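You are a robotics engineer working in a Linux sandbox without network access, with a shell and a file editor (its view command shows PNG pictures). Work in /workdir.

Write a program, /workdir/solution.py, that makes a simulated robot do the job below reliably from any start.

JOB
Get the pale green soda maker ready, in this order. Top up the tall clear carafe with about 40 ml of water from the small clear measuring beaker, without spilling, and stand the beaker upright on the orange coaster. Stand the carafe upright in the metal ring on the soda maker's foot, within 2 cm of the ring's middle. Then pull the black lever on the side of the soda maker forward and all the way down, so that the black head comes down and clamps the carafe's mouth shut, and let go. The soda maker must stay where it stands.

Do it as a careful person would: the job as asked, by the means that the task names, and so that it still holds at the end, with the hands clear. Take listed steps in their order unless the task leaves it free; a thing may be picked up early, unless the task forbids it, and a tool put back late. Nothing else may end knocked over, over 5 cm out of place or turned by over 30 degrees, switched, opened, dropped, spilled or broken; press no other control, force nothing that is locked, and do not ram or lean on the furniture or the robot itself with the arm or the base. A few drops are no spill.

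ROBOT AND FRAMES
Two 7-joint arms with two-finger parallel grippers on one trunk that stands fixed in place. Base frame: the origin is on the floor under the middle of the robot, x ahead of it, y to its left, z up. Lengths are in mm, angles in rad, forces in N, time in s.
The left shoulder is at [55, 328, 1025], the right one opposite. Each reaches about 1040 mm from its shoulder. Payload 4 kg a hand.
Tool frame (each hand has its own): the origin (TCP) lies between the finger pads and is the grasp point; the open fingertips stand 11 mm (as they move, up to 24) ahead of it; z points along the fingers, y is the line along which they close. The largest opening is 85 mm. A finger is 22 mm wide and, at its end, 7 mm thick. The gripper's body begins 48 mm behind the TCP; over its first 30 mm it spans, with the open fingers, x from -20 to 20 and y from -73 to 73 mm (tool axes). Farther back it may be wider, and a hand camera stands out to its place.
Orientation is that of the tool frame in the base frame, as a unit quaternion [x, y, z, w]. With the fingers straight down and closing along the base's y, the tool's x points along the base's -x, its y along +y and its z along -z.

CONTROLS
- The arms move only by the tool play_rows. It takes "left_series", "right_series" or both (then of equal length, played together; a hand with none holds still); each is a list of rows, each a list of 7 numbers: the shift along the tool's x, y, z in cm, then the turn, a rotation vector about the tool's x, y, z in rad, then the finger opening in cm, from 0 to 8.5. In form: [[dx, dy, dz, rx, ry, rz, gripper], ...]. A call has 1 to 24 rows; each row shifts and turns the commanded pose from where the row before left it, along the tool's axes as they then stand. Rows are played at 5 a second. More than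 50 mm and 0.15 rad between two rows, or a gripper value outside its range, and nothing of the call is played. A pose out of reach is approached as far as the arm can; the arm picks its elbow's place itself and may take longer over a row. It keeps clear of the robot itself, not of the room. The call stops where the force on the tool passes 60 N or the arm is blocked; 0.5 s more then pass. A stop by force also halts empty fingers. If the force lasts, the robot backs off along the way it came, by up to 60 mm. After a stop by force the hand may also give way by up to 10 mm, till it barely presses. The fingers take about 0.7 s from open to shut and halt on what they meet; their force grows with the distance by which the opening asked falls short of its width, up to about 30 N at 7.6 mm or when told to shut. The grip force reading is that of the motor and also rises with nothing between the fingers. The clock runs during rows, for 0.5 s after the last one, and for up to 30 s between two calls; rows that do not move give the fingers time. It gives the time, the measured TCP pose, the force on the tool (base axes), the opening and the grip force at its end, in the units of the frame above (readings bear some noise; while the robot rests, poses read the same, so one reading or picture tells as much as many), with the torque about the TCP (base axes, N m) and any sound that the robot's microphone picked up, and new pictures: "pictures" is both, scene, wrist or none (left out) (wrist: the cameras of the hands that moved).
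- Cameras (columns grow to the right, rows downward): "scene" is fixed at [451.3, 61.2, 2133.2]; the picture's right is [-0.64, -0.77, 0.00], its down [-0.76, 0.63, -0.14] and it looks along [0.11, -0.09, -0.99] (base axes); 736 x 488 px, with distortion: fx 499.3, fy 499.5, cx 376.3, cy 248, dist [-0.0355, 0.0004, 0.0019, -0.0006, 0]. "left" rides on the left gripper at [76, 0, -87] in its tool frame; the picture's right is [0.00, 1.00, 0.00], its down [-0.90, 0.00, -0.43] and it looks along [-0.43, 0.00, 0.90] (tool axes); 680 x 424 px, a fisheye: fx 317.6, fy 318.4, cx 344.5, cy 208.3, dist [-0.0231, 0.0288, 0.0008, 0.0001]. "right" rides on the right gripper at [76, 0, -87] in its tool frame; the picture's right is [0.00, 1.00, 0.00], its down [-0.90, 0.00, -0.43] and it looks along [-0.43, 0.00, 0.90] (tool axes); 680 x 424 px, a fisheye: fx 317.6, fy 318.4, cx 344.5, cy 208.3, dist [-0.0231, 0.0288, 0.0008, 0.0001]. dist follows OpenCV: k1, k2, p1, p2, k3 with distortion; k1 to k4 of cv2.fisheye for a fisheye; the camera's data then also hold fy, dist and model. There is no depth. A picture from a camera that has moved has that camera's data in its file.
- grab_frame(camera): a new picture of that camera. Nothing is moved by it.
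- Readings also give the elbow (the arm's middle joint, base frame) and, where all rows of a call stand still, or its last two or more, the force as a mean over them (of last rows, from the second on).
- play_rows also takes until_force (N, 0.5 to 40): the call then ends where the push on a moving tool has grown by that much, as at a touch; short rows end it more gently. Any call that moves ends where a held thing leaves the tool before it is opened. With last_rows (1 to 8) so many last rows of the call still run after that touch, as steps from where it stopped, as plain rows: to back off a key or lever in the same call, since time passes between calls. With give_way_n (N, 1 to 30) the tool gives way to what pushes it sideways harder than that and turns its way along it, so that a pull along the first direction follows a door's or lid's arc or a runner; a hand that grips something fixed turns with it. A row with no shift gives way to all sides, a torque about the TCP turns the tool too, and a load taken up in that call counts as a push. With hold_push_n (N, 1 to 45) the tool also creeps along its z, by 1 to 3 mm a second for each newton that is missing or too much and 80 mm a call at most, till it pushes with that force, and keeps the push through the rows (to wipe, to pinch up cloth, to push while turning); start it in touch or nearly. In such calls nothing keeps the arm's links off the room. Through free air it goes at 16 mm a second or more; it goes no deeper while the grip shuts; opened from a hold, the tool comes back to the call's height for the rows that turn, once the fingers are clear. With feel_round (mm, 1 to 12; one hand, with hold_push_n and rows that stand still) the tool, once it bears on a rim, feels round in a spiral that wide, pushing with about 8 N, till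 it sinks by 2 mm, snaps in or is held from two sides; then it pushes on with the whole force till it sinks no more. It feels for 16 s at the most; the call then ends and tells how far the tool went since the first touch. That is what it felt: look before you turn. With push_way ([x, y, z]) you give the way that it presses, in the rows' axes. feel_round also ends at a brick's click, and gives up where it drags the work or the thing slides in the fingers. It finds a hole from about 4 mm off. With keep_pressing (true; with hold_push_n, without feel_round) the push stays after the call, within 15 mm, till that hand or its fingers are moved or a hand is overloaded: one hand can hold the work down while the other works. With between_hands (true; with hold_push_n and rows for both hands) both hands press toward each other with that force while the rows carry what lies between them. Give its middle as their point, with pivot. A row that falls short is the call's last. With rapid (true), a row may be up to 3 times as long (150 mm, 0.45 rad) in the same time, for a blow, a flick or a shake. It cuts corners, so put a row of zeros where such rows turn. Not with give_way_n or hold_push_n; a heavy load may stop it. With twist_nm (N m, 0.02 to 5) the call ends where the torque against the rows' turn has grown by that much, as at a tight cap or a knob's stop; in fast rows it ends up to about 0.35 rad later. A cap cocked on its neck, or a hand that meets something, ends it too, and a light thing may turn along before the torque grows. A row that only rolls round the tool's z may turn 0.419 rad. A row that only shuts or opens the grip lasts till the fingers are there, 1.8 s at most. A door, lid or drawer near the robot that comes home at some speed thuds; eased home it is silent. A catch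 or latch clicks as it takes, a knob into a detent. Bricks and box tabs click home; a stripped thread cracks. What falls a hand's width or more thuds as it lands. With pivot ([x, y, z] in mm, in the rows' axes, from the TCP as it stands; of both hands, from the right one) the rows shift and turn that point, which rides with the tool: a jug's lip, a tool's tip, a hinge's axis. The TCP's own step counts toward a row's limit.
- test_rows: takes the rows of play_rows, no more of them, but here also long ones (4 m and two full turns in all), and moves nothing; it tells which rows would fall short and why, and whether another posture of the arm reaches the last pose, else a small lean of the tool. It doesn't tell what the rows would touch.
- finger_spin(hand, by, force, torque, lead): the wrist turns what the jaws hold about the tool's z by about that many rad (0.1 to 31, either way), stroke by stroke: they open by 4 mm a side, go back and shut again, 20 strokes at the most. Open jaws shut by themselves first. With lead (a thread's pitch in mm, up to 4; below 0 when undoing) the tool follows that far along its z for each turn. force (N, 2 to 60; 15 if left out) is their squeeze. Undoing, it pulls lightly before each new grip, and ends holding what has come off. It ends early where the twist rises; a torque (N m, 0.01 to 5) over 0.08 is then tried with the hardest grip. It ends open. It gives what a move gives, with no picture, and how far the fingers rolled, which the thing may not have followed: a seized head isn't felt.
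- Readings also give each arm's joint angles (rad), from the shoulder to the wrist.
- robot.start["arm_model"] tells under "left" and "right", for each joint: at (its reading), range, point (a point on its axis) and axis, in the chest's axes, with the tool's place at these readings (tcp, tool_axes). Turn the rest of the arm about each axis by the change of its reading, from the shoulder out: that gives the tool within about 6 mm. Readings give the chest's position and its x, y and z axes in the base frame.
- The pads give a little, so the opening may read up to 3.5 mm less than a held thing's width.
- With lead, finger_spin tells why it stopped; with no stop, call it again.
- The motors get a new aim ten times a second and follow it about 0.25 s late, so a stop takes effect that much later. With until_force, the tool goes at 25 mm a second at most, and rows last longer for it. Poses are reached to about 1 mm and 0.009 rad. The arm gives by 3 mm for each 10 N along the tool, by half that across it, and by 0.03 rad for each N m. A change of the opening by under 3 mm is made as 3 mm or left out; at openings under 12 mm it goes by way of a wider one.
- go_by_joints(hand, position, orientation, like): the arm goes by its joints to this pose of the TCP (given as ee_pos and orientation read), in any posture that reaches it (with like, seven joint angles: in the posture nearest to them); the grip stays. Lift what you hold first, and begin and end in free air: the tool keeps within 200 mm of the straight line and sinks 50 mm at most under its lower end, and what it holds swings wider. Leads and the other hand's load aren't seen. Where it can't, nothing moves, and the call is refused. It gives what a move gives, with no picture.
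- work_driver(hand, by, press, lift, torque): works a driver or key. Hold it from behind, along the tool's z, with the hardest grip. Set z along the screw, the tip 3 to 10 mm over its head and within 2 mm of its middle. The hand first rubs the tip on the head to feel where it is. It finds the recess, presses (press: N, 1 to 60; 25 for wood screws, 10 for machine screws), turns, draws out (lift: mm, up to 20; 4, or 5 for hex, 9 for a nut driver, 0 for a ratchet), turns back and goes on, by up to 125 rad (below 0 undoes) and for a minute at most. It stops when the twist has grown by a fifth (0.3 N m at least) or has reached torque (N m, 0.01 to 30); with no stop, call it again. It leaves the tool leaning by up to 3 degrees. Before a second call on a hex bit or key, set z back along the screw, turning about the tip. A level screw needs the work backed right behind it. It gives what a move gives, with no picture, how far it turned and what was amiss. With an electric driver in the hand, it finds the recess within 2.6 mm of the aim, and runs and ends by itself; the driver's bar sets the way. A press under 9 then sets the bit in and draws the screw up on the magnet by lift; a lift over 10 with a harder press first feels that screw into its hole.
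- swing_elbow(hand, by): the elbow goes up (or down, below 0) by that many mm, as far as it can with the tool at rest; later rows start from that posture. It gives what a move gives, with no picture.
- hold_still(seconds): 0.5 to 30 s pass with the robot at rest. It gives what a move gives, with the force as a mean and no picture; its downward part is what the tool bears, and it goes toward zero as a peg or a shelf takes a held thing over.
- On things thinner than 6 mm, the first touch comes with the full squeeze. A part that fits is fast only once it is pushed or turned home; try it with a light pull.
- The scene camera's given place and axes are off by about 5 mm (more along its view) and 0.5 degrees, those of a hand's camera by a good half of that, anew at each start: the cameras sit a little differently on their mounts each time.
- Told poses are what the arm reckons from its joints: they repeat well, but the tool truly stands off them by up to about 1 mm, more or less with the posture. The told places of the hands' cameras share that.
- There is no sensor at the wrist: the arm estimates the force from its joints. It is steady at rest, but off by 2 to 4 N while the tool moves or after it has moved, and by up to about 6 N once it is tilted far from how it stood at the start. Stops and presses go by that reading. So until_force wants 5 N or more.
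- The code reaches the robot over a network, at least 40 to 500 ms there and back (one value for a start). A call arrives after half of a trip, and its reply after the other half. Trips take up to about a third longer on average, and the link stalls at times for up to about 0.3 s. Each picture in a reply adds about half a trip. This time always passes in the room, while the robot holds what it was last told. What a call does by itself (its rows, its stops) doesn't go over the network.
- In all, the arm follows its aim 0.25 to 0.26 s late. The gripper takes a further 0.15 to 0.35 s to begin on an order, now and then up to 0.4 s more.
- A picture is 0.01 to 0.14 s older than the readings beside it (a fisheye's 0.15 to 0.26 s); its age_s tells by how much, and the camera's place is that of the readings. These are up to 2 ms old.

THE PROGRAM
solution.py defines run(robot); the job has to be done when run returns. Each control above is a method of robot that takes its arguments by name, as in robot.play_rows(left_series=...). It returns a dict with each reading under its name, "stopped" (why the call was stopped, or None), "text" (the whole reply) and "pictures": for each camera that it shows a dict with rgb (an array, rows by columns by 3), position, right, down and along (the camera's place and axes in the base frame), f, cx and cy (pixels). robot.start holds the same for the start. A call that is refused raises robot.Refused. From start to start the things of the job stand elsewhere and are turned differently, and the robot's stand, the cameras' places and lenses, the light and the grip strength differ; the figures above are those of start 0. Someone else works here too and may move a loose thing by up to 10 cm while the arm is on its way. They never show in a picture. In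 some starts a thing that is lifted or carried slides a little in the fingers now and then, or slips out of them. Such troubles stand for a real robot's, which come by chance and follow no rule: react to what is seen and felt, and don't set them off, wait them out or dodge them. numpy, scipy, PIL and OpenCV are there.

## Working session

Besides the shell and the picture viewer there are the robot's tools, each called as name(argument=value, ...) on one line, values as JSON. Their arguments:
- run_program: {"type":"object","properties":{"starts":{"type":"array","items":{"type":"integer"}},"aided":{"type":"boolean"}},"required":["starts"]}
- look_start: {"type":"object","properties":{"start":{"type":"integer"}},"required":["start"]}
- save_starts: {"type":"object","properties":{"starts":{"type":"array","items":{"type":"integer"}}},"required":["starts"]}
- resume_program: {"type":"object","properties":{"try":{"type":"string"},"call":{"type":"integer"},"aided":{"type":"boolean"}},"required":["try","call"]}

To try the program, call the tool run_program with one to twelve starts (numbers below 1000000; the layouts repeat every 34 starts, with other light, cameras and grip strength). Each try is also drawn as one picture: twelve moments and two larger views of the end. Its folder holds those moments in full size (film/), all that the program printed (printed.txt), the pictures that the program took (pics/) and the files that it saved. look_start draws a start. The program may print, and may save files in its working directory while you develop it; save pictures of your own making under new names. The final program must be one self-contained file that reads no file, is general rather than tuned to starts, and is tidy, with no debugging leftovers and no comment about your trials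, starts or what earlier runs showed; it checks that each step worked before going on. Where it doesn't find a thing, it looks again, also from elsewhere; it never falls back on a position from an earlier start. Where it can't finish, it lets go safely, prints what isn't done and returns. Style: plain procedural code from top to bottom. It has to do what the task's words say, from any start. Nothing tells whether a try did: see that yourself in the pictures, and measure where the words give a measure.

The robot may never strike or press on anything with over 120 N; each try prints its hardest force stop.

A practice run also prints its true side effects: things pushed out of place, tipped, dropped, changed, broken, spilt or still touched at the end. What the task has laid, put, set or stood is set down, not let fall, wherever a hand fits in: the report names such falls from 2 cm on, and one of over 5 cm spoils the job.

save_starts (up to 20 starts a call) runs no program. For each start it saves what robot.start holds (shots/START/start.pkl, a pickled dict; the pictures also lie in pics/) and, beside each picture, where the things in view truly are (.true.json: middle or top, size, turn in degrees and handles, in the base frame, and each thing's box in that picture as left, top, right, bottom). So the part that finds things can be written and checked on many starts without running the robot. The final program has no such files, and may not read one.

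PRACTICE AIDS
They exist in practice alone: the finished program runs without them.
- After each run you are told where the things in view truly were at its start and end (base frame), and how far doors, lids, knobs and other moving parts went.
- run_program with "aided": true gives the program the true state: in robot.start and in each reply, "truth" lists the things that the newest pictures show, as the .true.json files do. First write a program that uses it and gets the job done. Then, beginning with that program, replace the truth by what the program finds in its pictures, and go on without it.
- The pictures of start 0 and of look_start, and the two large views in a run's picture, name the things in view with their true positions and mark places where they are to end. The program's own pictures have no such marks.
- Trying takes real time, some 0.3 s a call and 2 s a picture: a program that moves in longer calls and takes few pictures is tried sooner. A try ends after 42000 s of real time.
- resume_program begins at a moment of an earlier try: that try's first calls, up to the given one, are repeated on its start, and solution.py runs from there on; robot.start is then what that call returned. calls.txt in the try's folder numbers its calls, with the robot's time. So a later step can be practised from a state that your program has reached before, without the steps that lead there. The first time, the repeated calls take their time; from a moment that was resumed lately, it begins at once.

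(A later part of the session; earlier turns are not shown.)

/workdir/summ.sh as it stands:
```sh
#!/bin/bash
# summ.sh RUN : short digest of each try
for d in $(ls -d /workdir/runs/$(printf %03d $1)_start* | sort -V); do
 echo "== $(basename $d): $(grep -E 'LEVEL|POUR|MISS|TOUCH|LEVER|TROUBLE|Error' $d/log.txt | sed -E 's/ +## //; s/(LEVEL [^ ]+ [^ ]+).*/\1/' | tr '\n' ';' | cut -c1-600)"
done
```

run_program(starts=[35,36,37,40,42,44,45,58])

```text
start 35: the program ran to its end; ended at 457 s after 204 calls; force stops 0; side effects: none; picture: runs/018_start35/film.png
truly, at the start (base frame, mm): small measuring beaker middle [590.0, 170.0, 945.0], turned 180.0 degrees; soda carafe middle [576.0, 25.0, 1007.0], turned 35.0 degrees; cork coaster middle [809.0, 102.0, 913.0], turned -58.0 degrees; soda maker stand top [755.0, -60.0, 926.0], turned -90.0 degrees; soda maker clamp lever middle [770.0, -114.0, 1268.0], turned to 0.1 degrees (shut 0.0, open 85.0); strawberry middle [550.0, -388.0, 929.0], turned -154.0 degrees; strawberry middle [581.0, -347.0, 929.0], turned 86.0 degrees; blue berry dish middle [580.0, -370.0, 921.0], turned 90.0 degrees; strawberry middle [604.0, -380.0, 930.0], turned -29.0 degrees; white milk pitcher middle [570.0, -150.0, 972.0], turned -90.0 degrees; yellow pasta dish middle [615.0, 320.0, 936.0], turned 90.0 degrees; pasta die ring middle [689.0, 320.0, 1035.0], turned to 60.0 degrees (shut 0.0, open 60.0); pasta maker start button middle [701.0, 275.0, 1123.0], slid to -0.0 (shut 0.0, open 3.0); blender speed dial middle [717.0, -370.0, 995.0], turned to 0.0 degrees (shut 0.0, open 120.0); flour crock middle [610.0, 660.0, 965.0], turned -90.0 degrees; blender jug middle [810.0, -395.0, 1163.0], turned -90.0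 degrees
truly, at the end (base frame, mm): small measuring beaker middle [831.0, 103.0, 951.0], turned -179.0 degrees; soda carafe middle [754.0, -60.0, 1023.0], turned 20.0 degrees; cork coaster middle [809.0, 102.0, 913.0], turned -58.0 degrees; soda maker clamp lever middle [732.0, -113.0, 1235.0], turned to 85.0 degrees (shut 0.0, open 85.0); pasta maker start button middle [701.0, 275.0, 1123.0], slid to -0.0 (shut 0.0, open 3.0); white milk pitcher middle [570.0, -150.0, 972.0], turned -90.0 degrees; pasta die ring middle [689.0, 320.0, 1035.0], turned to 60.0 degrees (shut 0.0, open 60.0); yellow pasta dish middle [615.0, 320.0, 936.0], turned 90.0 degrees; strawberry middle [581.0, -347.0, 929.0], turned 86.0 degrees; strawberry middle [550.0, -388.0, 929.0], turned -154.0 degrees; blue berry dish middle [580.0, -370.0, 921.0], turned 90.0 degrees; strawberry middle [604.0, -380.0, 930.0], turned -29.0 degrees; soda maker head middle [754.0, -60.0, 1130.0], slid to 51.9 (shut 0.0, open 53.0); soda maker gas button middle [779.0, -60.0, 1274.0], slid to -0.0 (shut 0.0, open 8.0); blender speed dial middle [717.0, -370.0, 995.0], turned to 0.0 degrees (shut 0.0, open 120.0); blender lid middle [810.0, -370.0, 1272.0], turned -90.0 degrees
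truly, parts that move: soda maker clamp lever turns from 0 (shut) to 85 (open) degrees: 0.1 at the start, 0.1 to 85 on the way, 85 at the end; pasta die ring turns from 0 (shut) to 60 (open) degrees: 60 at the start, 60 to 60 on the way, 60 at the end; pasta maker start button slides from 0 (shut) to 3 (open) mm: -0 at the start, -0 to -0 on the way, -0 at the end; blender speed dial turns from 0 (shut) to 120 (open) degrees: 0 at the start, 0 to 0 on the way, 0 at the end; soda maker head slides from 0 (shut) to 53 (open) mm: 0.2 at the start, 0.2 to 51.9 on the way, 51.9 at the end; soda maker gas button slides from 0 (shut) to 8 (open) mm: -0 at the start, -0 to -0 on the way, -0 at the end; pasta maker lid turns from 0 (shut) to 98 (open) degrees: -0 at the start, -0 to -0 on the way, -0 at the end; cutlery top drawer slides from 0 (shut) to 445 (open) mm: 0 at the start, 0 to 0 on the way, 0 at the end
Done: about 38 ml added, beaker on the coaster, carafe clamped in the ring.

start 36: the program ran to its end; ended at 438 s after 205 calls; force stops 0; side effects: none; picture: runs/018_start36/film.png
truly, at the start (base frame, mm): small measuring beaker middle [540.0, 163.0, 945.0], turned -13.0 degrees; soda carafe middle [568.0, 42.0, 1007.0], turned -9.0 degrees; cork coaster middle [778.0, 126.0, 913.0], turned -44.0 degrees; soda maker stand top [755.0, -60.0, 926.0], turned -90.0 degrees; soda maker clamp lever middle [770.0, -114.0, 1268.0], turned to 0.1 degrees (shut 0.0, open 85.0); strawberry middle [550.0, -388.0, 929.0], turned -154.0 degrees; strawberry middle [581.0, -347.0, 929.0], turned 86.0 degrees; blue berry dish middle [580.0, -370.0, 921.0], turned 90.0 degrees; strawberry middle [604.0, -380.0, 930.0], turned -29.0 degrees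; white milk pitcher middle [570.0, -150.0, 972.0], turned -90.0 degrees; yellow pasta dish middle [615.0, 320.0, 936.0], turned 90.0 degrees; pasta die ring middle [689.0, 320.0, 1035.0], turned to 60.0 degrees (shut 0.0, open 60.0); pasta maker start button middle [701.0, 275.0, 1123.0], slid to -0.0 (shut 0.0, open 3.0); blender speed dial middle [717.0, -370.0, 995.0], turned to 0.0 degrees (shut 0.0, open 120.0); flour crock middle [610.0, 660.0, 965.0], turned -90.0 degrees; blender jug middle [810.0, -395.0, 1163.0], turned -90.0 degrees
truly, at the end (base frame, mm): small measuring beaker middle [758.0, 132.0, 951.0], turned -16.0 degrees; soda carafe middle [752.0, -59.0, 1023.0], turned -25.0 degrees; cork coaster middle [778.0, 126.0, 913.0], turned -44.0 degrees; soda maker clamp lever middle [732.0, -113.0, 1236.0], turned to 84.3 degrees (shut 0.0, open 85.0); pasta maker start button middle [701.0, 275.0, 1123.0], slid to -0.0 (shut 0.0, open 3.0); white milk pitcher middle [570.0, -150.0, 972.0], turned -90.0 degrees; pasta die ring middle [689.0, 320.0, 1035.0], turned to 60.0 degrees (shut 0.0, open 60.0); yellow pasta dish middle [615.0, 320.0, 936.0], turned 90.0 degrees; strawberry middle [581.0, -347.0, 929.0], turned 86.0 degrees; strawberry middle [550.0, -388.0, 929.0], turned -154.0 degrees; blue berry dish middle [580.0, -370.0, 921.0], turned 90.0 degrees; strawberry middle [604.0, -380.0, 930.0], turned -29.0 degrees; soda maker head middle [754.0, -59.0, 1130.0], slid to 51.9 (shut 0.0, open 53.0); soda maker gas button middle [779.0, -60.0, 1274.0], slid to -0.0 (shut 0.0, open 8.0); blender speed dial middle [717.0, -370.0, 995.0], turned to 0.0 degrees (shut 0.0, open 120.0); blender lid middle [810.0, -370.0, 1272.0], turned -90.0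 degrees
truly, parts that move: soda maker clamp lever turns from 0 (shut) to 85 (open) degrees: 0.1 at the start, 0.1 to 84.3 on the way, 84.3 at the end; pasta die ring turns from 0 (shut) to 60 (open) degrees: 60 at the start, 60 to 60 on the way, 60 at the end; pasta maker start button slides from 0 (shut) to 3 (open) mm: -0 at the start, -0 to -0 on the way, -0 at the end; blender speed dial turns from 0 (shut) to 120 (open) degrees: 0 at the start, 0 to 0 on the way, 0 at the end; soda maker head slides from 0 (shut) to 53 (open) mm: 0.2 at the start, 0.2 to 51.9 on the way, 51.9 at the end; soda maker gas button slides from 0 (shut) to 8 (open) mm: -0 at the start, -0 to -0 on the way, -0 at the end; pasta maker lid turns from 0 (shut) to 98 (open) degrees: -0 at the start, -0 to -0 on the way, -0 at the end; cutlery top drawer slides from 0 (shut) to 445 (open) mm: 0 at the start, 0 to 0 on the way, 0 at the end
Done: about 36 ml added, beaker on the coaster, carafe clamped in the ring.

start 37: the program ran to its end; ended at 510 s after 241 calls; force stops 0; side effects: none; picture: runs/018_start37/film.png
truly, at the start (base frame, mm): small measuring beaker middle [646.0, 57.0, 945.0], turned -148.0 degrees; soda carafe middle [563.0, -71.0, 1007.0], turned 96.0 degrees; cork coaster middle [823.0, 49.0, 913.0], turned 131.0 degrees; soda maker stand top [755.0, -110.0, 926.0], turned -90.0 degrees; soda maker clamp lever middle [770.0, -164.0, 1268.0], turned to 0.1 degrees (shut 0.0, open 85.0); white milk pitcher middle [570.0, -200.0, 972.0], turned -90.0 degrees; strawberry middle [550.0, -438.0, 929.0], turned -154.0 degrees; strawberry middle [581.0, -397.0, 929.0], turned 86.0 degrees; blue berry dish middle [580.0, -420.0, 921.0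], turned 90.0 degrees; yellow pasta dish middle [615.0, 270.0, 936.0], turned 90.0 degrees; strawberry middle [604.0, -430.0, 930.0], turned -29.0 degrees; pasta die ring middle [689.0, 270.0, 1035.0], turned to 60.0 degrees (shut 0.0, open 60.0); pasta maker start button middle [701.0, 225.0, 1123.0], slid to -0.0 (shut 0.0, open 3.0); blender speed dial middle [717.0, -420.0, 995.0], turned to 0.0 degrees (shut 0.0, open 120.0); flour crock middle [610.0, 610.0, 965.0], turned -90.0 degrees; soda maker head middle [755.0, -110.0, 1182.0], slid to 0.2 (shut 0.0, open 53.0)
truly, at the end (base frame, mm): small measuring beaker middle [842.0, 49.0, 951.0], turned -179.0 degrees; soda carafe middle [753.0, -109.0, 1023.0], turned 80.0 degrees; cork coaster middle [823.0, 49.0, 913.0], turned 131.0 degrees; soda maker clamp lever middle [732.0, -164.0, 1236.0], turned to 84.1 degrees (shut 0.0, open 85.0); white milk pitcher middle [570.0, -200.0, 972.0], turned -90.0 degrees; pasta maker start button middle [701.0, 225.0, 1123.0], slid to -0.0 (shut 0.0, open 3.0); pasta die ring middle [689.0, 270.0, 1035.0], turned to 60.0 degrees (shut 0.0, open 60.0); yellow pasta dish middle [615.0, 270.0, 936.0], turned 90.0 degrees; soda maker head middle [753.0, -111.0, 1130.0], slid to 51.9 (shut 0.0, open 53.0); strawberry middle [581.0, -397.0, 929.0], turned 86.0 degrees; soda maker gas button middle [778.0, -111.0, 1274.0], slid to -0.0 (shut 0.0, open 8.0); strawberry middle [550.0, -438.0, 929.0], turned -154.0 degrees; blue berry dish middle [580.0, -420.0, 921.0], turned 90.0 degrees; strawberry middle [604.0, -430.0, 930.0], turned -29.0 degrees; blender speed dial middle [717.0, -420.0, 995.0], turned to 0.0 degrees (shut 0.0, open 120.0)
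truly, parts that move: soda maker clamp lever turns from 0 (shut) to 85 (open) degrees: 0.1 at the start, 0.1 to 84.2 on the way, 84.1 at the end; pasta die ring turns from 0 (shut) to 60 (open) degrees: 60 at the start, 60 to 60 on the way, 60 at the end; pasta maker start button slides from 0 (shut) to 3 (open) mm: -0 at the start, -0 to -0 on the way, -0 at the end; blender speed dial turns from 0 (shut) to 120 (open) degrees: 0 at the start, 0 to 0 on the way, 0 at the end; soda maker head slides from 0 (shut) to 53 (open) mm: 0.2 at the start, 0.2 to 51.9 on the way, 51.9 at the end; soda maker gas button slides from 0 (shut) to 8 (open) mm: -0 at the start, -0 to -0 on the way, -0 at the end; pasta maker lid turns from 0 (shut) to 98 (open) degrees: -0 at the start, -0 to -0 on the way, -0 at the end; cutlery top drawer slides from 0 (shut) to 445 (open) mm: 0 at the start, 0 to 0 on the way, 0 at the end
Looking again, because the beaker slipped out of the fingers
Done: about 39 ml added, beaker on the coaster, carafe clamped in the ring.

start 40: the program ran to its end; ended at 440 s after 210 calls; force stops 0; side effects: none; picture: runs/018_start40/film.png
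truly, at the start (base frame, mm): small measuring beaker middle [580.0, 79.0, 945.0], turned -60.0 degrees; soda carafe middle [468.0, 15.0, 1007.0], turned 1.0 degrees; cork coaster middle [794.0, 81.0, 913.0], turned 110.0 degrees; soda maker stand top [705.0, -110.0, 926.0], turned -90.0 degrees; soda maker clamp lever middle [720.0, -164.0, 1268.0], turned to 0.1 degrees (shut 0.0, open 85.0); white milk pitcher middle [520.0, -200.0, 972.0], turned -90.0 degrees; strawberry middle [500.0, -438.0, 929.0], turned -154.0 degrees; strawberry middle [531.0, -397.0, 929.0], turned 86.0 degrees; blue berry dish middle [530.0, -420.0, 921.0], turned 90.0 degrees; yellow pasta dish middle [565.0, 270.0, 936.0], turned 90.0 degrees; strawberry middle [554.0, -430.0, 930.0], turned -29.0 degrees; pasta die ring middle [639.0, 270.0, 1035.0], turned to 60.0 degrees (shut 0.0, open 60.0); pasta maker start button middle [651.0, 225.0, 1123.0], slid to -0.0 (shut 0.0, open 3.0); blender speed dial middle [667.0, -420.0, 995.0], turned to 0.0 degrees (shut 0.0, open 120.0); flour crock middle [560.0, 610.0, 965.0], turned -90.0 degrees; blender jug middle [760.0, -445.0, 1163.0], turned -90.0 degrees
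truly, at the end (base frame, mm): small measuring beaker middle [812.0, 74.0, 951.0], turned -166.0 degrees; soda carafe middle [704.0, -112.0, 1023.0], turned -32.0 degrees; cork coaster middle [794.0, 81.0, 913.0], turned 110.0 degrees; soda maker clamp lever middle [684.0, -164.0, 1235.0], turned to 85.0 degrees (shut 0.0, open 85.0); pasta maker start button middle [651.0, 225.0, 1123.0], slid to -0.0 (shut 0.0, open 3.0); white milk pitcher middle [520.0, -200.0, 972.0], turned -90.0 degrees; pasta die ring middle [639.0, 270.0, 1035.0], turned to 60.0 degrees (shut 0.0, open 60.0); yellow pasta dish middle [565.0, 270.0, 936.0], turned 90.0 degrees; soda maker head middle [705.0, -110.0, 1130.0], slid to 51.9 (shut 0.0, open 53.0); soda maker gas button middle [730.0, -110.0, 1274.0], slid to -0.0 (shut 0.0, open 8.0); strawberry middle [531.0, -397.0, 929.0], turned 86.0 degrees; strawberry middle [500.0, -438.0, 929.0], turned -154.0 degrees; blue berry dish middle [530.0, -420.0, 921.0], turned 90.0 degrees; strawberry middle [554.0, -430.0, 930.0], turned -29.0 degrees; blender speed dial middle [667.0, -420.0, 995.0], turned to 0.0 degrees (shut 0.0, open 120.0); blender lid middle [760.0, -420.0, 1272.0], turned -90.0 degrees
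truly, parts that move: soda maker clamp lever turns from 0 (shut) to 85 (open) degrees: 0.1 at the start, 0.1 to 85 on the way, 85 at the end; pasta die ring turns from 0 (shut) to 60 (open) degrees: 60 at the start, 60 to 60 on the way, 60 at the end; pasta maker start button slides from 0 (shut) to 3 (open) mm: -0 at the start, -0 to -0 on the way, -0 at the end; blender speed dial turns from 0 (shut) to 120 (open) degrees: 0 at the start, 0 to 0 on the way, 0 at the end; soda maker head slides from 0 (shut) to 53 (open) mm: 0.2 at the start, 0.2 to 51.9 on the way, 51.9 at the end; soda maker gas button slides from 0 (shut) to 8 (open) mm: -0 at the start, -0 to -0 on the way, -0 at the end; pasta maker lid turns from 0 (shut) to 98 (open) degrees: -0 at the start, -0 to -0 on the way, -0 at the end; blender drive turns from 0 (shut) to 180 (open) degrees: 0 at the start, 0 to 0 on the way, 0 at the end
Done: about 39 ml added, beaker on the coaster, carafe clamped in the ring.

start 42: the program ran to its end; ended at 620 s after 283 calls; force stops 0; side effects: none; picture: runs/018_start42/film.png
truly, at the start (base frame, mm): small measuring beaker middle [612.0, 217.0, 945.0], turned -170.0 degrees; soda carafe middle [624.0, 51.0, 1007.0], turned 143.0 degrees; cork coaster middle [830.0, 161.0, 913.0], turned -76.0 degrees; soda maker stand top [805.0, -10.0, 926.0], turned -90.0 degrees; soda maker clamp lever middle [820.0, -64.0, 1268.0], turned to 0.1 degrees (shut 0.0, open 85.0); strawberry middle [600.0, -338.0, 929.0], turned -154.0 degrees; strawberry middle [631.0, -297.0, 929.0], turned 86.0 degrees; blue berry dish middle [630.0, -320.0, 921.0], turned 90.0 degrees; strawberry middle [654.0, -330.0, 930.0], turned -29.0 degrees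; yellow pasta dish middle [665.0, 370.0, 936.0], turned 90.0 degrees; white milk pitcher middle [620.0, -100.0, 972.0], turned -90.0 degrees; pasta maker start button middle [751.0, 325.0, 1123.0], slid to -0.0 (shut 0.0, open 3.0); pasta die ring middle [739.0, 370.0, 1035.0], turned to 60.0 degrees (shut 0.0, open 60.0); blender speed dial middle [767.0, -320.0, 995.0], turned to 0.0 degrees (shut 0.0, open 120.0)
truly, at the end (base frame, mm): small measuring beaker middle [847.0, 161.0, 951.0], turned -180.0 degrees; soda carafe middle [804.0, -11.0, 1023.0], turned 128.0 degrees; cork coaster middle [830.0, 161.0, 913.0], turned -76.0 degrees; soda maker clamp lever middle [784.0, -64.0, 1235.0], turned to 84.9 degrees (shut 0.0, open 85.0); white milk pitcher middle [620.0, -100.0, 972.0], turned -90.0 degrees; pasta maker start button middle [751.0, 325.0, 1123.0], slid to -0.0 (shut 0.0, open 3.0); strawberry middle [600.0, -338.0, 929.0], turned -154.0 degrees; strawberry middle [631.0, -297.0, 929.0], turned 86.0 degrees; pasta die ring middle [739.0, 370.0, 1035.0], turned to 60.0 degrees (shut 0.0, open 60.0); blue berry dish middle [630.0, -320.0, 921.0], turned 90.0 degrees; yellow pasta dish middle [665.0, 370.0, 936.0], turned 90.0 degrees; strawberry middle [654.0, -330.0, 930.0], turned -29.0 degrees
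truly, parts that move: soda maker clamp lever turns from 0 (shut) to 85 (open) degrees: 0.1 at the start, 0.1 to 85 on the way, 84.9 at the end; pasta maker start button slides from 0 (shut) to 3 (open) mm: -0 at the start, -0 to -0 on the way, -0 at the end; pasta die ring turns from 0 (shut) to 60 (open) degrees: 60 at the start, 60 to 60 on the way, 60 at the end; blender speed dial turns from 0 (shut) to 120 (open) degrees: 0 at the start, 0 to 0 on the way, 0 at the end; soda maker head slides from 0 (shut) to 53 (open) mm: 0.2 at the start, 0.2 to 51.9 on the way, 51.9 at the end; soda maker gas button slides from 0 (shut) to 8 (open) mm: -0 at the start, -0 to -0 on the way, -0 at the end; pasta maker lid turns from 0 (shut) to 98 (open) degrees: -0 at the start, -0 to -0 on the way, -0 at the end; cutlery top drawer slides from 0 (shut) to 445 (open) mm: 0 at the start, 0 to 0 on the way, 0 at the end
Looking again, because the beaker is not seen as it stood
Looking again, because the carafe slipped out of the fingers
Done: about 39 ml added, beaker on the coaster, carafe clamped in the ring.

start 44: the program ran to its end; ended at 542 s after 240 calls; force stops 0; side effects: none; picture: runs/018_start44/film.png
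truly, at the start (base frame, mm): small measuring beaker middle [641.0, 226.0, 945.0], turned 174.0 degrees; soda carafe middle [542.0, 55.0, 1007.0], turned 44.0 degrees; cork coaster middle [837.0, 125.0, 913.0], turned 179.0 degrees; soda maker stand top [755.0, -10.0, 926.0], turned -90.0 degrees; soda maker clamp lever middle [770.0, -64.0, 1268.0], turned to 0.1 degrees (shut 0.0, open 85.0); strawberry middle [550.0, -338.0, 929.0], turned -154.0 degrees; strawberry middle [581.0, -297.0, 929.0], turned 86.0 degrees; blue berry dish middle [580.0, -320.0, 921.0], turned 90.0 degrees; strawberry middle [604.0, -330.0, 930.0], turned -29.0 degrees; yellow pasta dish middle [615.0, 370.0, 936.0], turned 90.0 degrees; pasta maker start button middle [701.0, 325.0, 1123.0], slid to -0.0 (shut 0.0, open 3.0); pasta die ring middle [689.0, 370.0, 1035.0], turned to 60.0 degrees (shut 0.0, open 60.0); white milk pitcher middle [570.0, -100.0, 972.0], turned -90.0 degrees; blender speed dial middle [717.0, -320.0, 995.0], turned to 0.0 degrees (shut 0.0, open 120.0); blender jug middle [810.0, -345.0, 1163.0], turned -90.0 degrees; blender drive middle [810.0, -320.0, 1056.0], turned to 0.0 degrees (shut 0.0, open 180.0)
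truly, at the end (base frame, mm): small measuring beaker middle [856.0, 124.0, 951.0], turned -180.0 degrees; soda carafe middle [752.0, -10.0, 1023.0], turned 51.0 degrees; cork coaster middle [837.0, 125.0, 913.0], turned 179.0 degrees; soda maker clamp lever middle [733.0, -63.0, 1235.0], turned to 85.0 degrees (shut 0.0, open 85.0); pasta maker start button middle [701.0, 325.0, 1123.0], slid to -0.0 (shut 0.0, open 3.0); white milk pitcher middle [570.0, -100.0, 972.0], turned -90.0 degrees; strawberry middle [550.0, -338.0, 929.0], turned -154.0 degrees; pasta die ring middle [689.0, 370.0, 1035.0], turned to 60.0 degrees (shut 0.0, open 60.0); strawberry middle [581.0, -297.0, 929.0], turned 86.0 degrees; blue berry dish middle [580.0, -320.0, 921.0], turned 90.0 degrees; yellow pasta dish middle [615.0, 370.0, 936.0], turned 90.0 degrees; strawberry middle [604.0, -330.0, 930.0], turned -29.0 degrees; blender speed dial middle [717.0, -320.0, 995.0], turned to 0.0 degrees (shut 0.0, open 120.0); blender lid middle [810.0, -320.0, 1272.0], turned -90.0 degrees; soda maker head middle [754.0, -9.0, 1130.0], slid to 51.9 (shut 0.0, open 53.0); blender jug middle [810.0, -345.0, 1163.0], turned -90.0 degrees
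truly, parts that move: soda maker clamp lever turns from 0 (shut) to 85 (open) degrees: 0.1 at the start, 0.1 to 85 on the way, 85 at the end; pasta maker start button slides from 0 (shut) to 3 (open) mm: -0 at the start, -0 to -0 on the way, -0 at the end; pasta die ring turns from 0 (shut) to 60 (open) degrees: 60 at the start, 60 to 60 on the way, 60 at the end; blender speed dial turns from 0 (shut) to 120 (open) degrees: 0 at the start, 0 to 0 on the way, 0 at the end; blender drive turns from 0 (shut) to 180 (open) degrees: 0 at the start, 0 to 0 on the way, 0 at the end; soda maker head slides from 0 (shut) to 53 (open) mm: 0.2 at the start, 0.2 to 51.9 on the way, 51.9 at the end; soda maker gas button slides from 0 (shut) to 8 (open) mm: -0 at the start, -0 to -0 on the way, -0 at the end; pasta maker lid turns from 0 (shut) to 98 (open) degrees: -0 at the start, -0 to -0 on the way, -0 at the end
Looking again, because the carafe slipped out of the fingers
Done: about 43 ml added, beaker on the coaster, carafe clamped in the ring.

start 45: the program ran to its end; ended at 469 s after 209 calls; force stops 0; side effects: none; picture: runs/018_start45/film.png
truly, at the start (base frame, mm): small measuring beaker middle [590.0, 220.0, 945.0], turned 180.0 degrees; soda carafe middle [565.0, 115.0, 1007.0], turned -165.0 degrees; cork coaster middle [857.0, 120.0, 913.0], turned -2.0 degrees; soda maker stand top [755.0, -10.0, 926.0], turned -90.0 degrees; soda maker clamp lever middle [770.0, -64.0, 1268.0], turned to 0.1 degrees (shut 0.0, open 85.0); strawberry middle [550.0, -338.0, 929.0], turned -154.0 degrees; strawberry middle [581.0, -297.0, 929.0], turned 86.0 degrees; blue berry dish middle [580.0, -320.0, 921.0], turned 90.0 degrees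; strawberry middle [604.0, -330.0, 930.0], turned -29.0 degrees; yellow pasta dish middle [615.0, 370.0, 936.0], turned 90.0 degrees; pasta maker start button middle [701.0, 325.0, 1123.0], slid to -0.0 (shut 0.0, open 3.0); pasta die ring middle [689.0, 370.0, 1035.0], turned to 60.0 degrees (shut 0.0, open 60.0); white milk pitcher middle [570.0, -100.0, 972.0], turned -90.0 degrees; blender speed dial middle [717.0, -320.0, 995.0], turned to 0.0 degrees (shut 0.0, open 120.0); blender jug middle [810.0, -345.0, 1163.0], turned -90.0 degrees
truly, at the end (base frame, mm): small measuring beaker middle [874.0, 127.0, 951.0], turned -158.0 degrees; soda carafe middle [751.0, -10.0, 1023.0], turned 163.0 degrees; cork coaster middle [857.0, 120.0, 913.0], turned -2.0 degrees; soda maker clamp lever middle [731.0, -65.0, 1235.0], turned to 85.0 degrees (shut 0.0, open 85.0); pasta maker start button middle [701.0, 325.0, 1123.0], slid to -0.0 (shut 0.0, open 3.0); white milk pitcher middle [570.0, -100.0, 972.0], turned -90.0 degrees; pasta die ring middle [689.0, 370.0, 1035.0], turned to 60.0 degrees (shut 0.0, open 60.0); strawberry middle [550.0, -338.0, 929.0], turned -154.0 degrees; strawberry middle [581.0, -297.0, 929.0], turned 86.0 degrees; blue berry dish middle [580.0, -320.0, 921.0], turned 90.0 degrees; yellow pasta dish middle [615.0, 370.0, 936.0], turned 90.0 degrees; strawberry middle [604.0, -330.0, 930.0], turned -29.0 degrees; blender speed dial middle [717.0, -320.0, 995.0], turned to 0.0 degrees (shut 0.0, open 120.0); blender lid middle [810.0, -320.0, 1272.0], turned -90.0 degrees; soda maker head middle [752.0, -11.0, 1130.0], slid to 51.9 (shut 0.0, open 53.0); blender jug middle [810.0, -345.0, 1163.0], turned -90.0 degrees
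truly, parts that move: soda maker clamp lever turns from 0 (shut) to 85 (open) degrees: 0.1 at the start, 0.1 to 85 on the way, 85 at the end; pasta maker start button slides from 0 (shut) to 3 (open) mm: -0 at the start, -0 to -0 on the way, -0 at the end; pasta die ring turns from 0 (shut) to 60 (open) degrees: 60 at the start, 60 to 60 on the way, 60 at the end; blender speed dial turns from 0 (shut) to 120 (open) degrees: 0 at the start, 0 to 0 on the way, 0 at the end; soda maker head slides from 0 (shut) to 53 (open) mm: 0.2 at the start, 0.2 to 51.9 on the way, 51.9 at the end; soda maker gas button slides from 0 (shut) to 8 (open) mm: -0 at the start, -0 to -0 on the way, -0 at the end; pasta maker lid turns from 0 (shut) to 98 (open) degrees: -0 at the start, -0 to -0 on the way, -0 at the end; cutlery top drawer slides from 0 (shut) to 445 (open) mm: 0 at the start, 0 to 0 on the way, 0 at the end
Done: about 39 ml added, beaker on the coaster, carafe clamped in the ring.

start 58: the program ran to its end; ended at 453 s after 206 calls; force stops 0; side effects: none; picture: runs/018_start58/film.png
truly, at the start (base frame, mm): small measuring beaker middle [537.0, 125.0, 945.0], turned -27.0 degrees; soda carafe middle [533.0, 26.0, 1007.0], turned 94.0 degrees; cork coaster middle [856.0, 120.0, 913.0], turned 1.0 degrees; soda maker stand top [705.0, -10.0, 926.0], turned -90.0 degrees; soda maker clamp lever middle [720.0, -64.0, 1268.0], turned to 0.1 degrees (shut 0.0, open 85.0); strawberry middle [500.0, -338.0, 929.0], turned -154.0 degrees; strawberry middle [531.0, -297.0, 929.0], turned 86.0 degrees; blue berry dish middle [530.0, -320.0, 921.0], turned 90.0 degrees; strawberry middle [554.0, -330.0, 930.0], turned -29.0 degrees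; yellow pasta dish middle [565.0, 370.0, 936.0], turned 90.0 degrees; pasta maker start button middle [651.0, 325.0, 1123.0], slid to -0.0 (shut 0.0, open 3.0); pasta die ring middle [639.0, 370.0, 1035.0], turned to 60.0 degrees (shut 0.0, open 60.0); white milk pitcher middle [520.0, -100.0, 972.0], turned -90.0 degrees; blender speed dial middle [667.0, -320.0, 995.0], turned to 0.0 degrees (shut 0.0, open 120.0); blender jug middle [760.0, -345.0, 1163.0], turned -90.0 degrees; blender drive middle [760.0, -320.0, 1056.0], turned to 0.0 degrees (shut 0.0, open 180.0)
truly, at the end (base frame, mm): small measuring beaker middle [876.0, 118.0, 951.0], turned 173.0 degrees; soda carafe middle [703.0, -10.0, 1023.0], turned 77.0 degrees; cork coaster middle [856.0, 120.0, 913.0], turned 1.0 degrees; soda maker clamp lever middle [683.0, -63.0, 1236.0], turned to 84.2 degrees (shut 0.0, open 85.0); pasta maker start button middle [651.0, 325.0, 1123.0], slid to -0.0 (shut 0.0, open 3.0); white milk pitcher middle [520.0, -100.0, 972.0], turned -90.0 degrees; pasta die ring middle [639.0, 370.0, 1035.0], turned to 60.0 degrees (shut 0.0, open 60.0); strawberry middle [531.0, -297.0, 929.0], turned 86.0 degrees; strawberry middle [500.0, -338.0, 929.0], turned -154.0 degrees; yellow pasta dish middle [565.0, 370.0, 936.0], turned 90.0 degrees; blue berry dish middle [530.0, -320.0, 921.0], turned 90.0 degrees; strawberry middle [554.0, -330.0, 930.0], turned -29.0 degrees; blender speed dial middle [667.0, -320.0, 995.0], turned to 0.0 degrees (shut 0.0, open 120.0); blender lid middle [760.0, -320.0, 1272.0], turned -90.0 degrees; blender jug middle [760.0, -345.0, 1163.0], turned -90.0 degrees; soda maker head middle [704.0, -9.0, 1130.0], slid to 51.9 (shut 0.0, open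 53.0)
truly, parts that move: soda maker clamp lever turns from 0 (shut) to 85 (open) degrees: 0.1 at the start, 0.1 to 84.3 on the way, 84.2 at the end; pasta maker start button slides from 0 (shut) to 3 (open) mm: -0 at the start, -0 to -0 on the way, -0 at the end; pasta die ring turns from 0 (shut) to 60 (open) degrees: 60 at the start, 60 to 60 on the way, 60 at the end; blender speed dial turns from 0 (shut) to 120 (open) degrees: 0 at the start, 0 to 0 on the way, 0 at the end; blender drive turns from 0 (shut) to 180 (open) degrees: 0 at the start, 0 to 0 on the way, 0 at the end; soda maker head slides from 0 (shut) to 53 (open) mm: 0.2 at the start, 0.2 to 51.9 on the way, 51.9 at the end; soda maker gas button slides from 0 (shut) to 8 (open) mm: -0 at the start, -0 to -0 on the way, -0 at the end; pasta maker lid turns from 0 (shut) to 98 (open) degrees: -0 at the start, -0 to -0 on the way, -0 at the end
Done: about 39 ml added, beaker on the coaster, carafe clamped in the ring.
```

```bash
cd /workdir && export OMP_NUM_THREADS=1 OPENBLAS_NUM_THREADS=1 && cp -r src src_018; ./summ.sh 18; for s in 37 42 44; do echo "=== $s"; grep -B6 -A0 -E 'TROUBLE' runs/018_start$s/log.txt | cut -c1-170; done; ls runs/018_start35 runs/018_start35/pics | head -20; cat runs/018_start35/calls.txt | sed -n 50,60p | cut -c1-200
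```

```text
== 018_start35: LEVEL 43.6(0.51) 10.0(-0.01);POUR 22.0 66.3;LEVEL 23.0(0.68) 11.3(-0.02);TOUCH 2.5;TOUCH -0.0;MISS [-0.6, 0.8];LEVER 1.0;LEVER 85.0;
== 018_start36: LEVEL 40.8(0.67) 10.0(0.06);POUR 19.2 68.6;LEVEL 21.5(0.61) 10.0(0.00);TOUCH -0.6;TOUCH 0.3;MISS [0.8, 0.6];LEVER 1.0;LEVER 85.0;
== 018_start37: LEVEL 44.2(0.62) 10.0(0.10);POUR 22.6 65.7;LEVEL 23.2(0.38) 12.8(-0.11);TROUBLE the beaker slipped out of the fingers;TOUCH 1.2;TOUCH 0.7;MISS [-0.5, -0.8];LEVER 0.0;LEVER 84.0;
== 018_start40: LEVEL 44.0(0.68) 61.9(0.10);POUR 22.4 65.9;LEVEL 22.9(0.64) 61.8(0.04);TOUCH 2.3;TOUCH -0.1;MISS [1.1, 1.6];LEVER 0.0;LEVER 85.0;
== 018_start42: TROUBLE the beaker is not seen as it stood;LEVEL 45.0(0.61) 10.0(-0.06);POUR 23.4 65.0;LEVEL 23.7(0.75) 10.0(-0.06);TOUCH -5.7;TROUBLE the carafe slipped out of the fingers;TOUCH -4.4;MISS [0.9, 0.7];LEVER 5.0;LEVER 87.0;
== 018_start44: LEVEL 41.9(0.66) 45.0(-0.03);POUR 20.3 67.7;LEVEL 18.4(0.48) 20.6(0.28);TOUCH -0.1;TROUBLE the carafe slipped out of the fingers;TOUCH -0.8;MISS [1.7, 1.1];LEVER 2.0;LEVER 86.0;
== 018_start45: LEVEL 43.9(0.48) 11.0(-0.00);POUR 22.3 66.0;LEVEL 22.6(0.63) 10.0(0.02);TOUCH 0.3;TOUCH -0.1;MISS [1.1, -0.2];LEVER 1.0;LEVER 85.0;
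== 018_start58: LEVEL 37.8(0.75) 10.0(0.05);POUR 16.2 71.8;LEVEL 16.5(0.76) 19.9(0.21);TOUCH -0.1;TOUCH 0.6;MISS [0.5, 1.2];LEVER 0.0;LEVER 84.0;
=== 37
114 t254.5 beaker_to_coaster>take_beaker>take>set_fingers>play  l [648.0, 50.2, 959.8] q[0.8, 0.5, 0.4, 1.8, 0.6, 0.0, -0.9] F[-1.2, 1.1, -1.3] gap 51.5
115 t255.9 beaker_to_coaster>take_beaker>take>slide>play  l [647.6, 48.9, 985.3] q[0.7, 0.5, 0.3, 1.8, 0.6, 0.1, -0.8] F[-1.9, -1.3, 0.1] gap 52.6
117 t-1.0 beaker_to_coaster>take_beaker>take>look left
   ## held beaker [639, 52, 912] score 0.58  slip [-21.2, -0.2, 13.4] [0.1, -4.0, -0.2] 
118 t259.4 beaker_to_coaster>bring>slide>play  l [647.7, 49.2, 1032.3] q[0.6, 0.4, 0.1, 1.7, 0.6, 0.3, -0.8] F[-1.8, 0.5, -1.1] gap 36.7
   STOP stopped in row 5 (left hand): the held thing left the tool; the commanded pose is now the measured one
   ## TROUBLE the beaker slipped out of the fingers
=== 42
38 t-1.0 top_up>take_beaker>take>check_things>look left
39 t-1.0 top_up>take_beaker>take>check_things>look right
   ## check maker [801, -9, 910] score 0.70   
   ## check coaster [827, 159, 910] score 0.75   
   ## check carafe [624, 51, 910] score 0.83   
   ## check beaker* [594, 213, 910] score 0.51   
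   ## TROUBLE the beaker is not seen as it stood
--
182 t395.9 carafe_to_ring>take>set_fingers>play  l [624.3, 50.4, 1086.5] q[0.6, 0.4, -0.0, 2.2, -0.3, -0.9, 0.1] F[-3.0, 0.0, 2.1] gap 55.4
183 t397.5 carafe_to_ring>take>slide>play  l [624.0, 50.8, 1111.8] q[0.6, 0.4, -0.0, 2.2, -0.3, -0.9, 0.2] F[-1.0, 0.5, -3.6] gap 55.4
185 t-1.0 carafe_to_ring>take>look left
   ## held carafe [625, 48, 930] score 0.62  slip [-4.5, 0.2, 1.6] [-0.0, 0.3, -0.7] 
186 t401.1 carafe_to_ring>bring>slide>play  l [624.7, 50.2, 1137.8] q[0.6, 0.3, 0.0, 2.2, -0.3, -0.8, 0.2] F[-1.7, -0.3, 2.2] gap 15.6
   STOP stopped in row 2 (left hand): the held thing left the tool; the commanded pose is now the measured one
   ## TROUBLE the carafe slipped out of the fingers
=== 44
   ## check coaster [838, 125, 910] score 1.30   
   ## check carafe* [543, 55, 910] score 0.77   
145 t319.2 carafe_to_ring>take>slide>play  l [500.6, 58.7, 1137.7] q[1.0, 0.2, -0.0, 2.3, -1.1, -1.1, 0.6] F[0.2, -1.2, -1.2] gap 84.8
146 t322.5 carafe_to_ring>take>slide>play  l [542.7, 55.4, 1086.1] q[1.0, 0.4, 0.0, 2.3, -1.0, -1.1, 0.4] F[-0.4, -0.6, 0.6] gap 84.8
147 t324.8 carafe_to_ring>take>set_fingers>play  l [542.6, 55.1, 1086.6] q[1.0, 0.4, 0.0, 2.3, -1.0, -1.1, 0.4] F[-0.5, 0.2, 0.1] gap 56.0
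148 t326.2 carafe_to_ring>take>slide>play  l [543.1, 54.6, 1116.0] q[1.0, 0.3, 0.0, 2.2, -1.0, -1.1, 0.5] F[1.2, -1.9, -0.4] gap 57.2
   ## TROUBLE the carafe slipped out of the fingers
runs/018_start35:
calls.pkl
calls.txt
film
film.png
log.txt
pics
printed.txt
solution.py

runs/018_start35/pics:
000_left.json
000_left.png
000_right.json
000_right.png
000_scene.json
000_scene.png
008_left.json
008_left.png
013_left.json
50 147.9 s go_by_joints
51 150.7 s go_by_joints
52 152.0 s hold_still
53 152.2 s grab_frame
54 152.6 s grab_frame
55 155.2 s play_rows
56 156.5 s hold_still
57 156.8 s grab_frame
58 158.4 s play_rows
59 159.7 s hold_still
60 160.0 s grab_frame
```

```bash
cd /workdir && ls && cat build.sh && wc -l src/*.py && cat t_g2.py && ls runs* tries* 2>/dev/null | head -50
```

```text
allfake.sh
build.sh
ed.py
emu.py
fake.py
kin.py
layouts.txt
lev.py
mont.py
off.py
pics
rect.py
replay.py
runs
rv.py
shapefit.py
shots
slips.py
solution.py
src
src_016
src_017
src_018
src_ok15
src_old1
src_old2
start0
summ.sh
sv.py
t1.py
t2.py
t_app.py
t_aside.py
t_cal.py
t_f.py
t_g.py
t_g2.py
t_g3.py
t_h.py
t_hand.py
t_head.py
t_held.py
t_held2.py
t_ik.py
t_ik2.py
t_l4.py
t_l5.py
t_level.py
t_level2.py
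t_level3.py
t_lever.py
t_map.py
t_map2.py
t_mem.py
t_mid.py
t_orange.py
t_search.py
t_true_hand.py
t_w.py
t_watch.py
t_x.py
t_x2.py
tab.py
v
vt.py
#!/bin/bash
# build.sh dev | final
cd /workdir/src
case $1 in
 dev) cat p1_motion.py p2_vision.py p3_steps.py rec.py;;
 final) cat p1_motion.py p2_vision.py p3_steps.py | grep -v -E '^\s*(log\(|S\.dbg = )';;
esac > ../solution.py
python -c "compile(open('/workdir/solution.py').read(),'s','exec')"
   44 src/arm.py
   45 src/base.py
   41 src/dev.py
   25 src/e1.py
   37 src/e2.py
   35 src/e3.py
   34 src/e4.py
  408 src/p1_motion.py
  456 src/p2_vision.py
  406 src/p3_steps.py
   67 src/rec.py
   66 src/stub.py
 1664 total
from vt import *
K=[]
for d in sorted(glob.glob('runs/01[567]_start*')):
    run,start=int(d[5:8]),int(d.split('start')[1])
    try: C=rv.calls(run,start); surveyed(run,start)
    except Exception as e: print(d,'skip',repr(e)[:50]); continue
    mount=dict(S.mount)
    V=load(run,start,lambda p:'gauge' in p['stack'])
    for k in range(0,len(V),4):
        vs=V[k:k+4]
        if len(vs)<4: continue
        for v in vs: v.pose=v.told@nudge(mount[v.camera]); v.gap=C[v.n-1]['reply'].get('left_finger_gap') or C[v.n-2]['reply']['left_finger_gap']; del v.call; v.rgb=np.uint8(v.rgb); v.lens={k:x for k,x in v.lens.items() if k!='rgb'}; v.edges=np.float16(v.edges); del v.grey
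        K.append(dict(id='%d_%d.%d'%(run,start,k//4),views=vs,in_hand=C[vs[-1].n]['in_hand'],before=C[vs[0].n]['in_hand']))
pickle.dump(K,open('/tmp/gauges.pkl','wb')); print(len(K))
ims=[]
for k in K:
    v=k['views'][2]; pose=v.left@k['in_hand']; v.n=k['id']
    ims.append(draw(v,[],carry(pose,[0,0,35]),(70,72),2))
mont(ims,7,'v/a.png')
runs:
003_start1
004_start1
005_start1
006_start1
007_start1
008_start1
009_start2
009_start5
009_start8
010_start0
010_start12
010_start14
010_start16
010_start18
010_start23
010_start24
010_start3
010_start4
010_start7
011_start24
012_start0
012_start12
013_start0
013_start1
013_start12
013_start18
013_start6
013_start9
014_start0
014_start18
014_start23
014_start4
015_start4
016_start0
016_start12
016_start16
016_start18
016_start23
016_start30
016_start7
016_start9
017_start0
017_start16
017_start18
017_start23
017_start26
017_start33
017_start5
017_start7
```

```bash
cd /workdir; cat summ.sh
```

```text
#!/bin/bash
# summ.sh RUN : short digest of each try
for d in $(ls -d /workdir/runs/$(printf %03d $1)_start* | sort -V); do
 echo "== $(basename $d): $(grep -E 'LEVEL|POUR|MISS|TOUCH|LEVER|TROUBLE|Error' $d/log.txt | sed -E 's/ +## //; s/(LEVEL [^ ]+ [^ ]+).*/\1/' | tr '\n' ';' | cut -c1-600)"
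done
```

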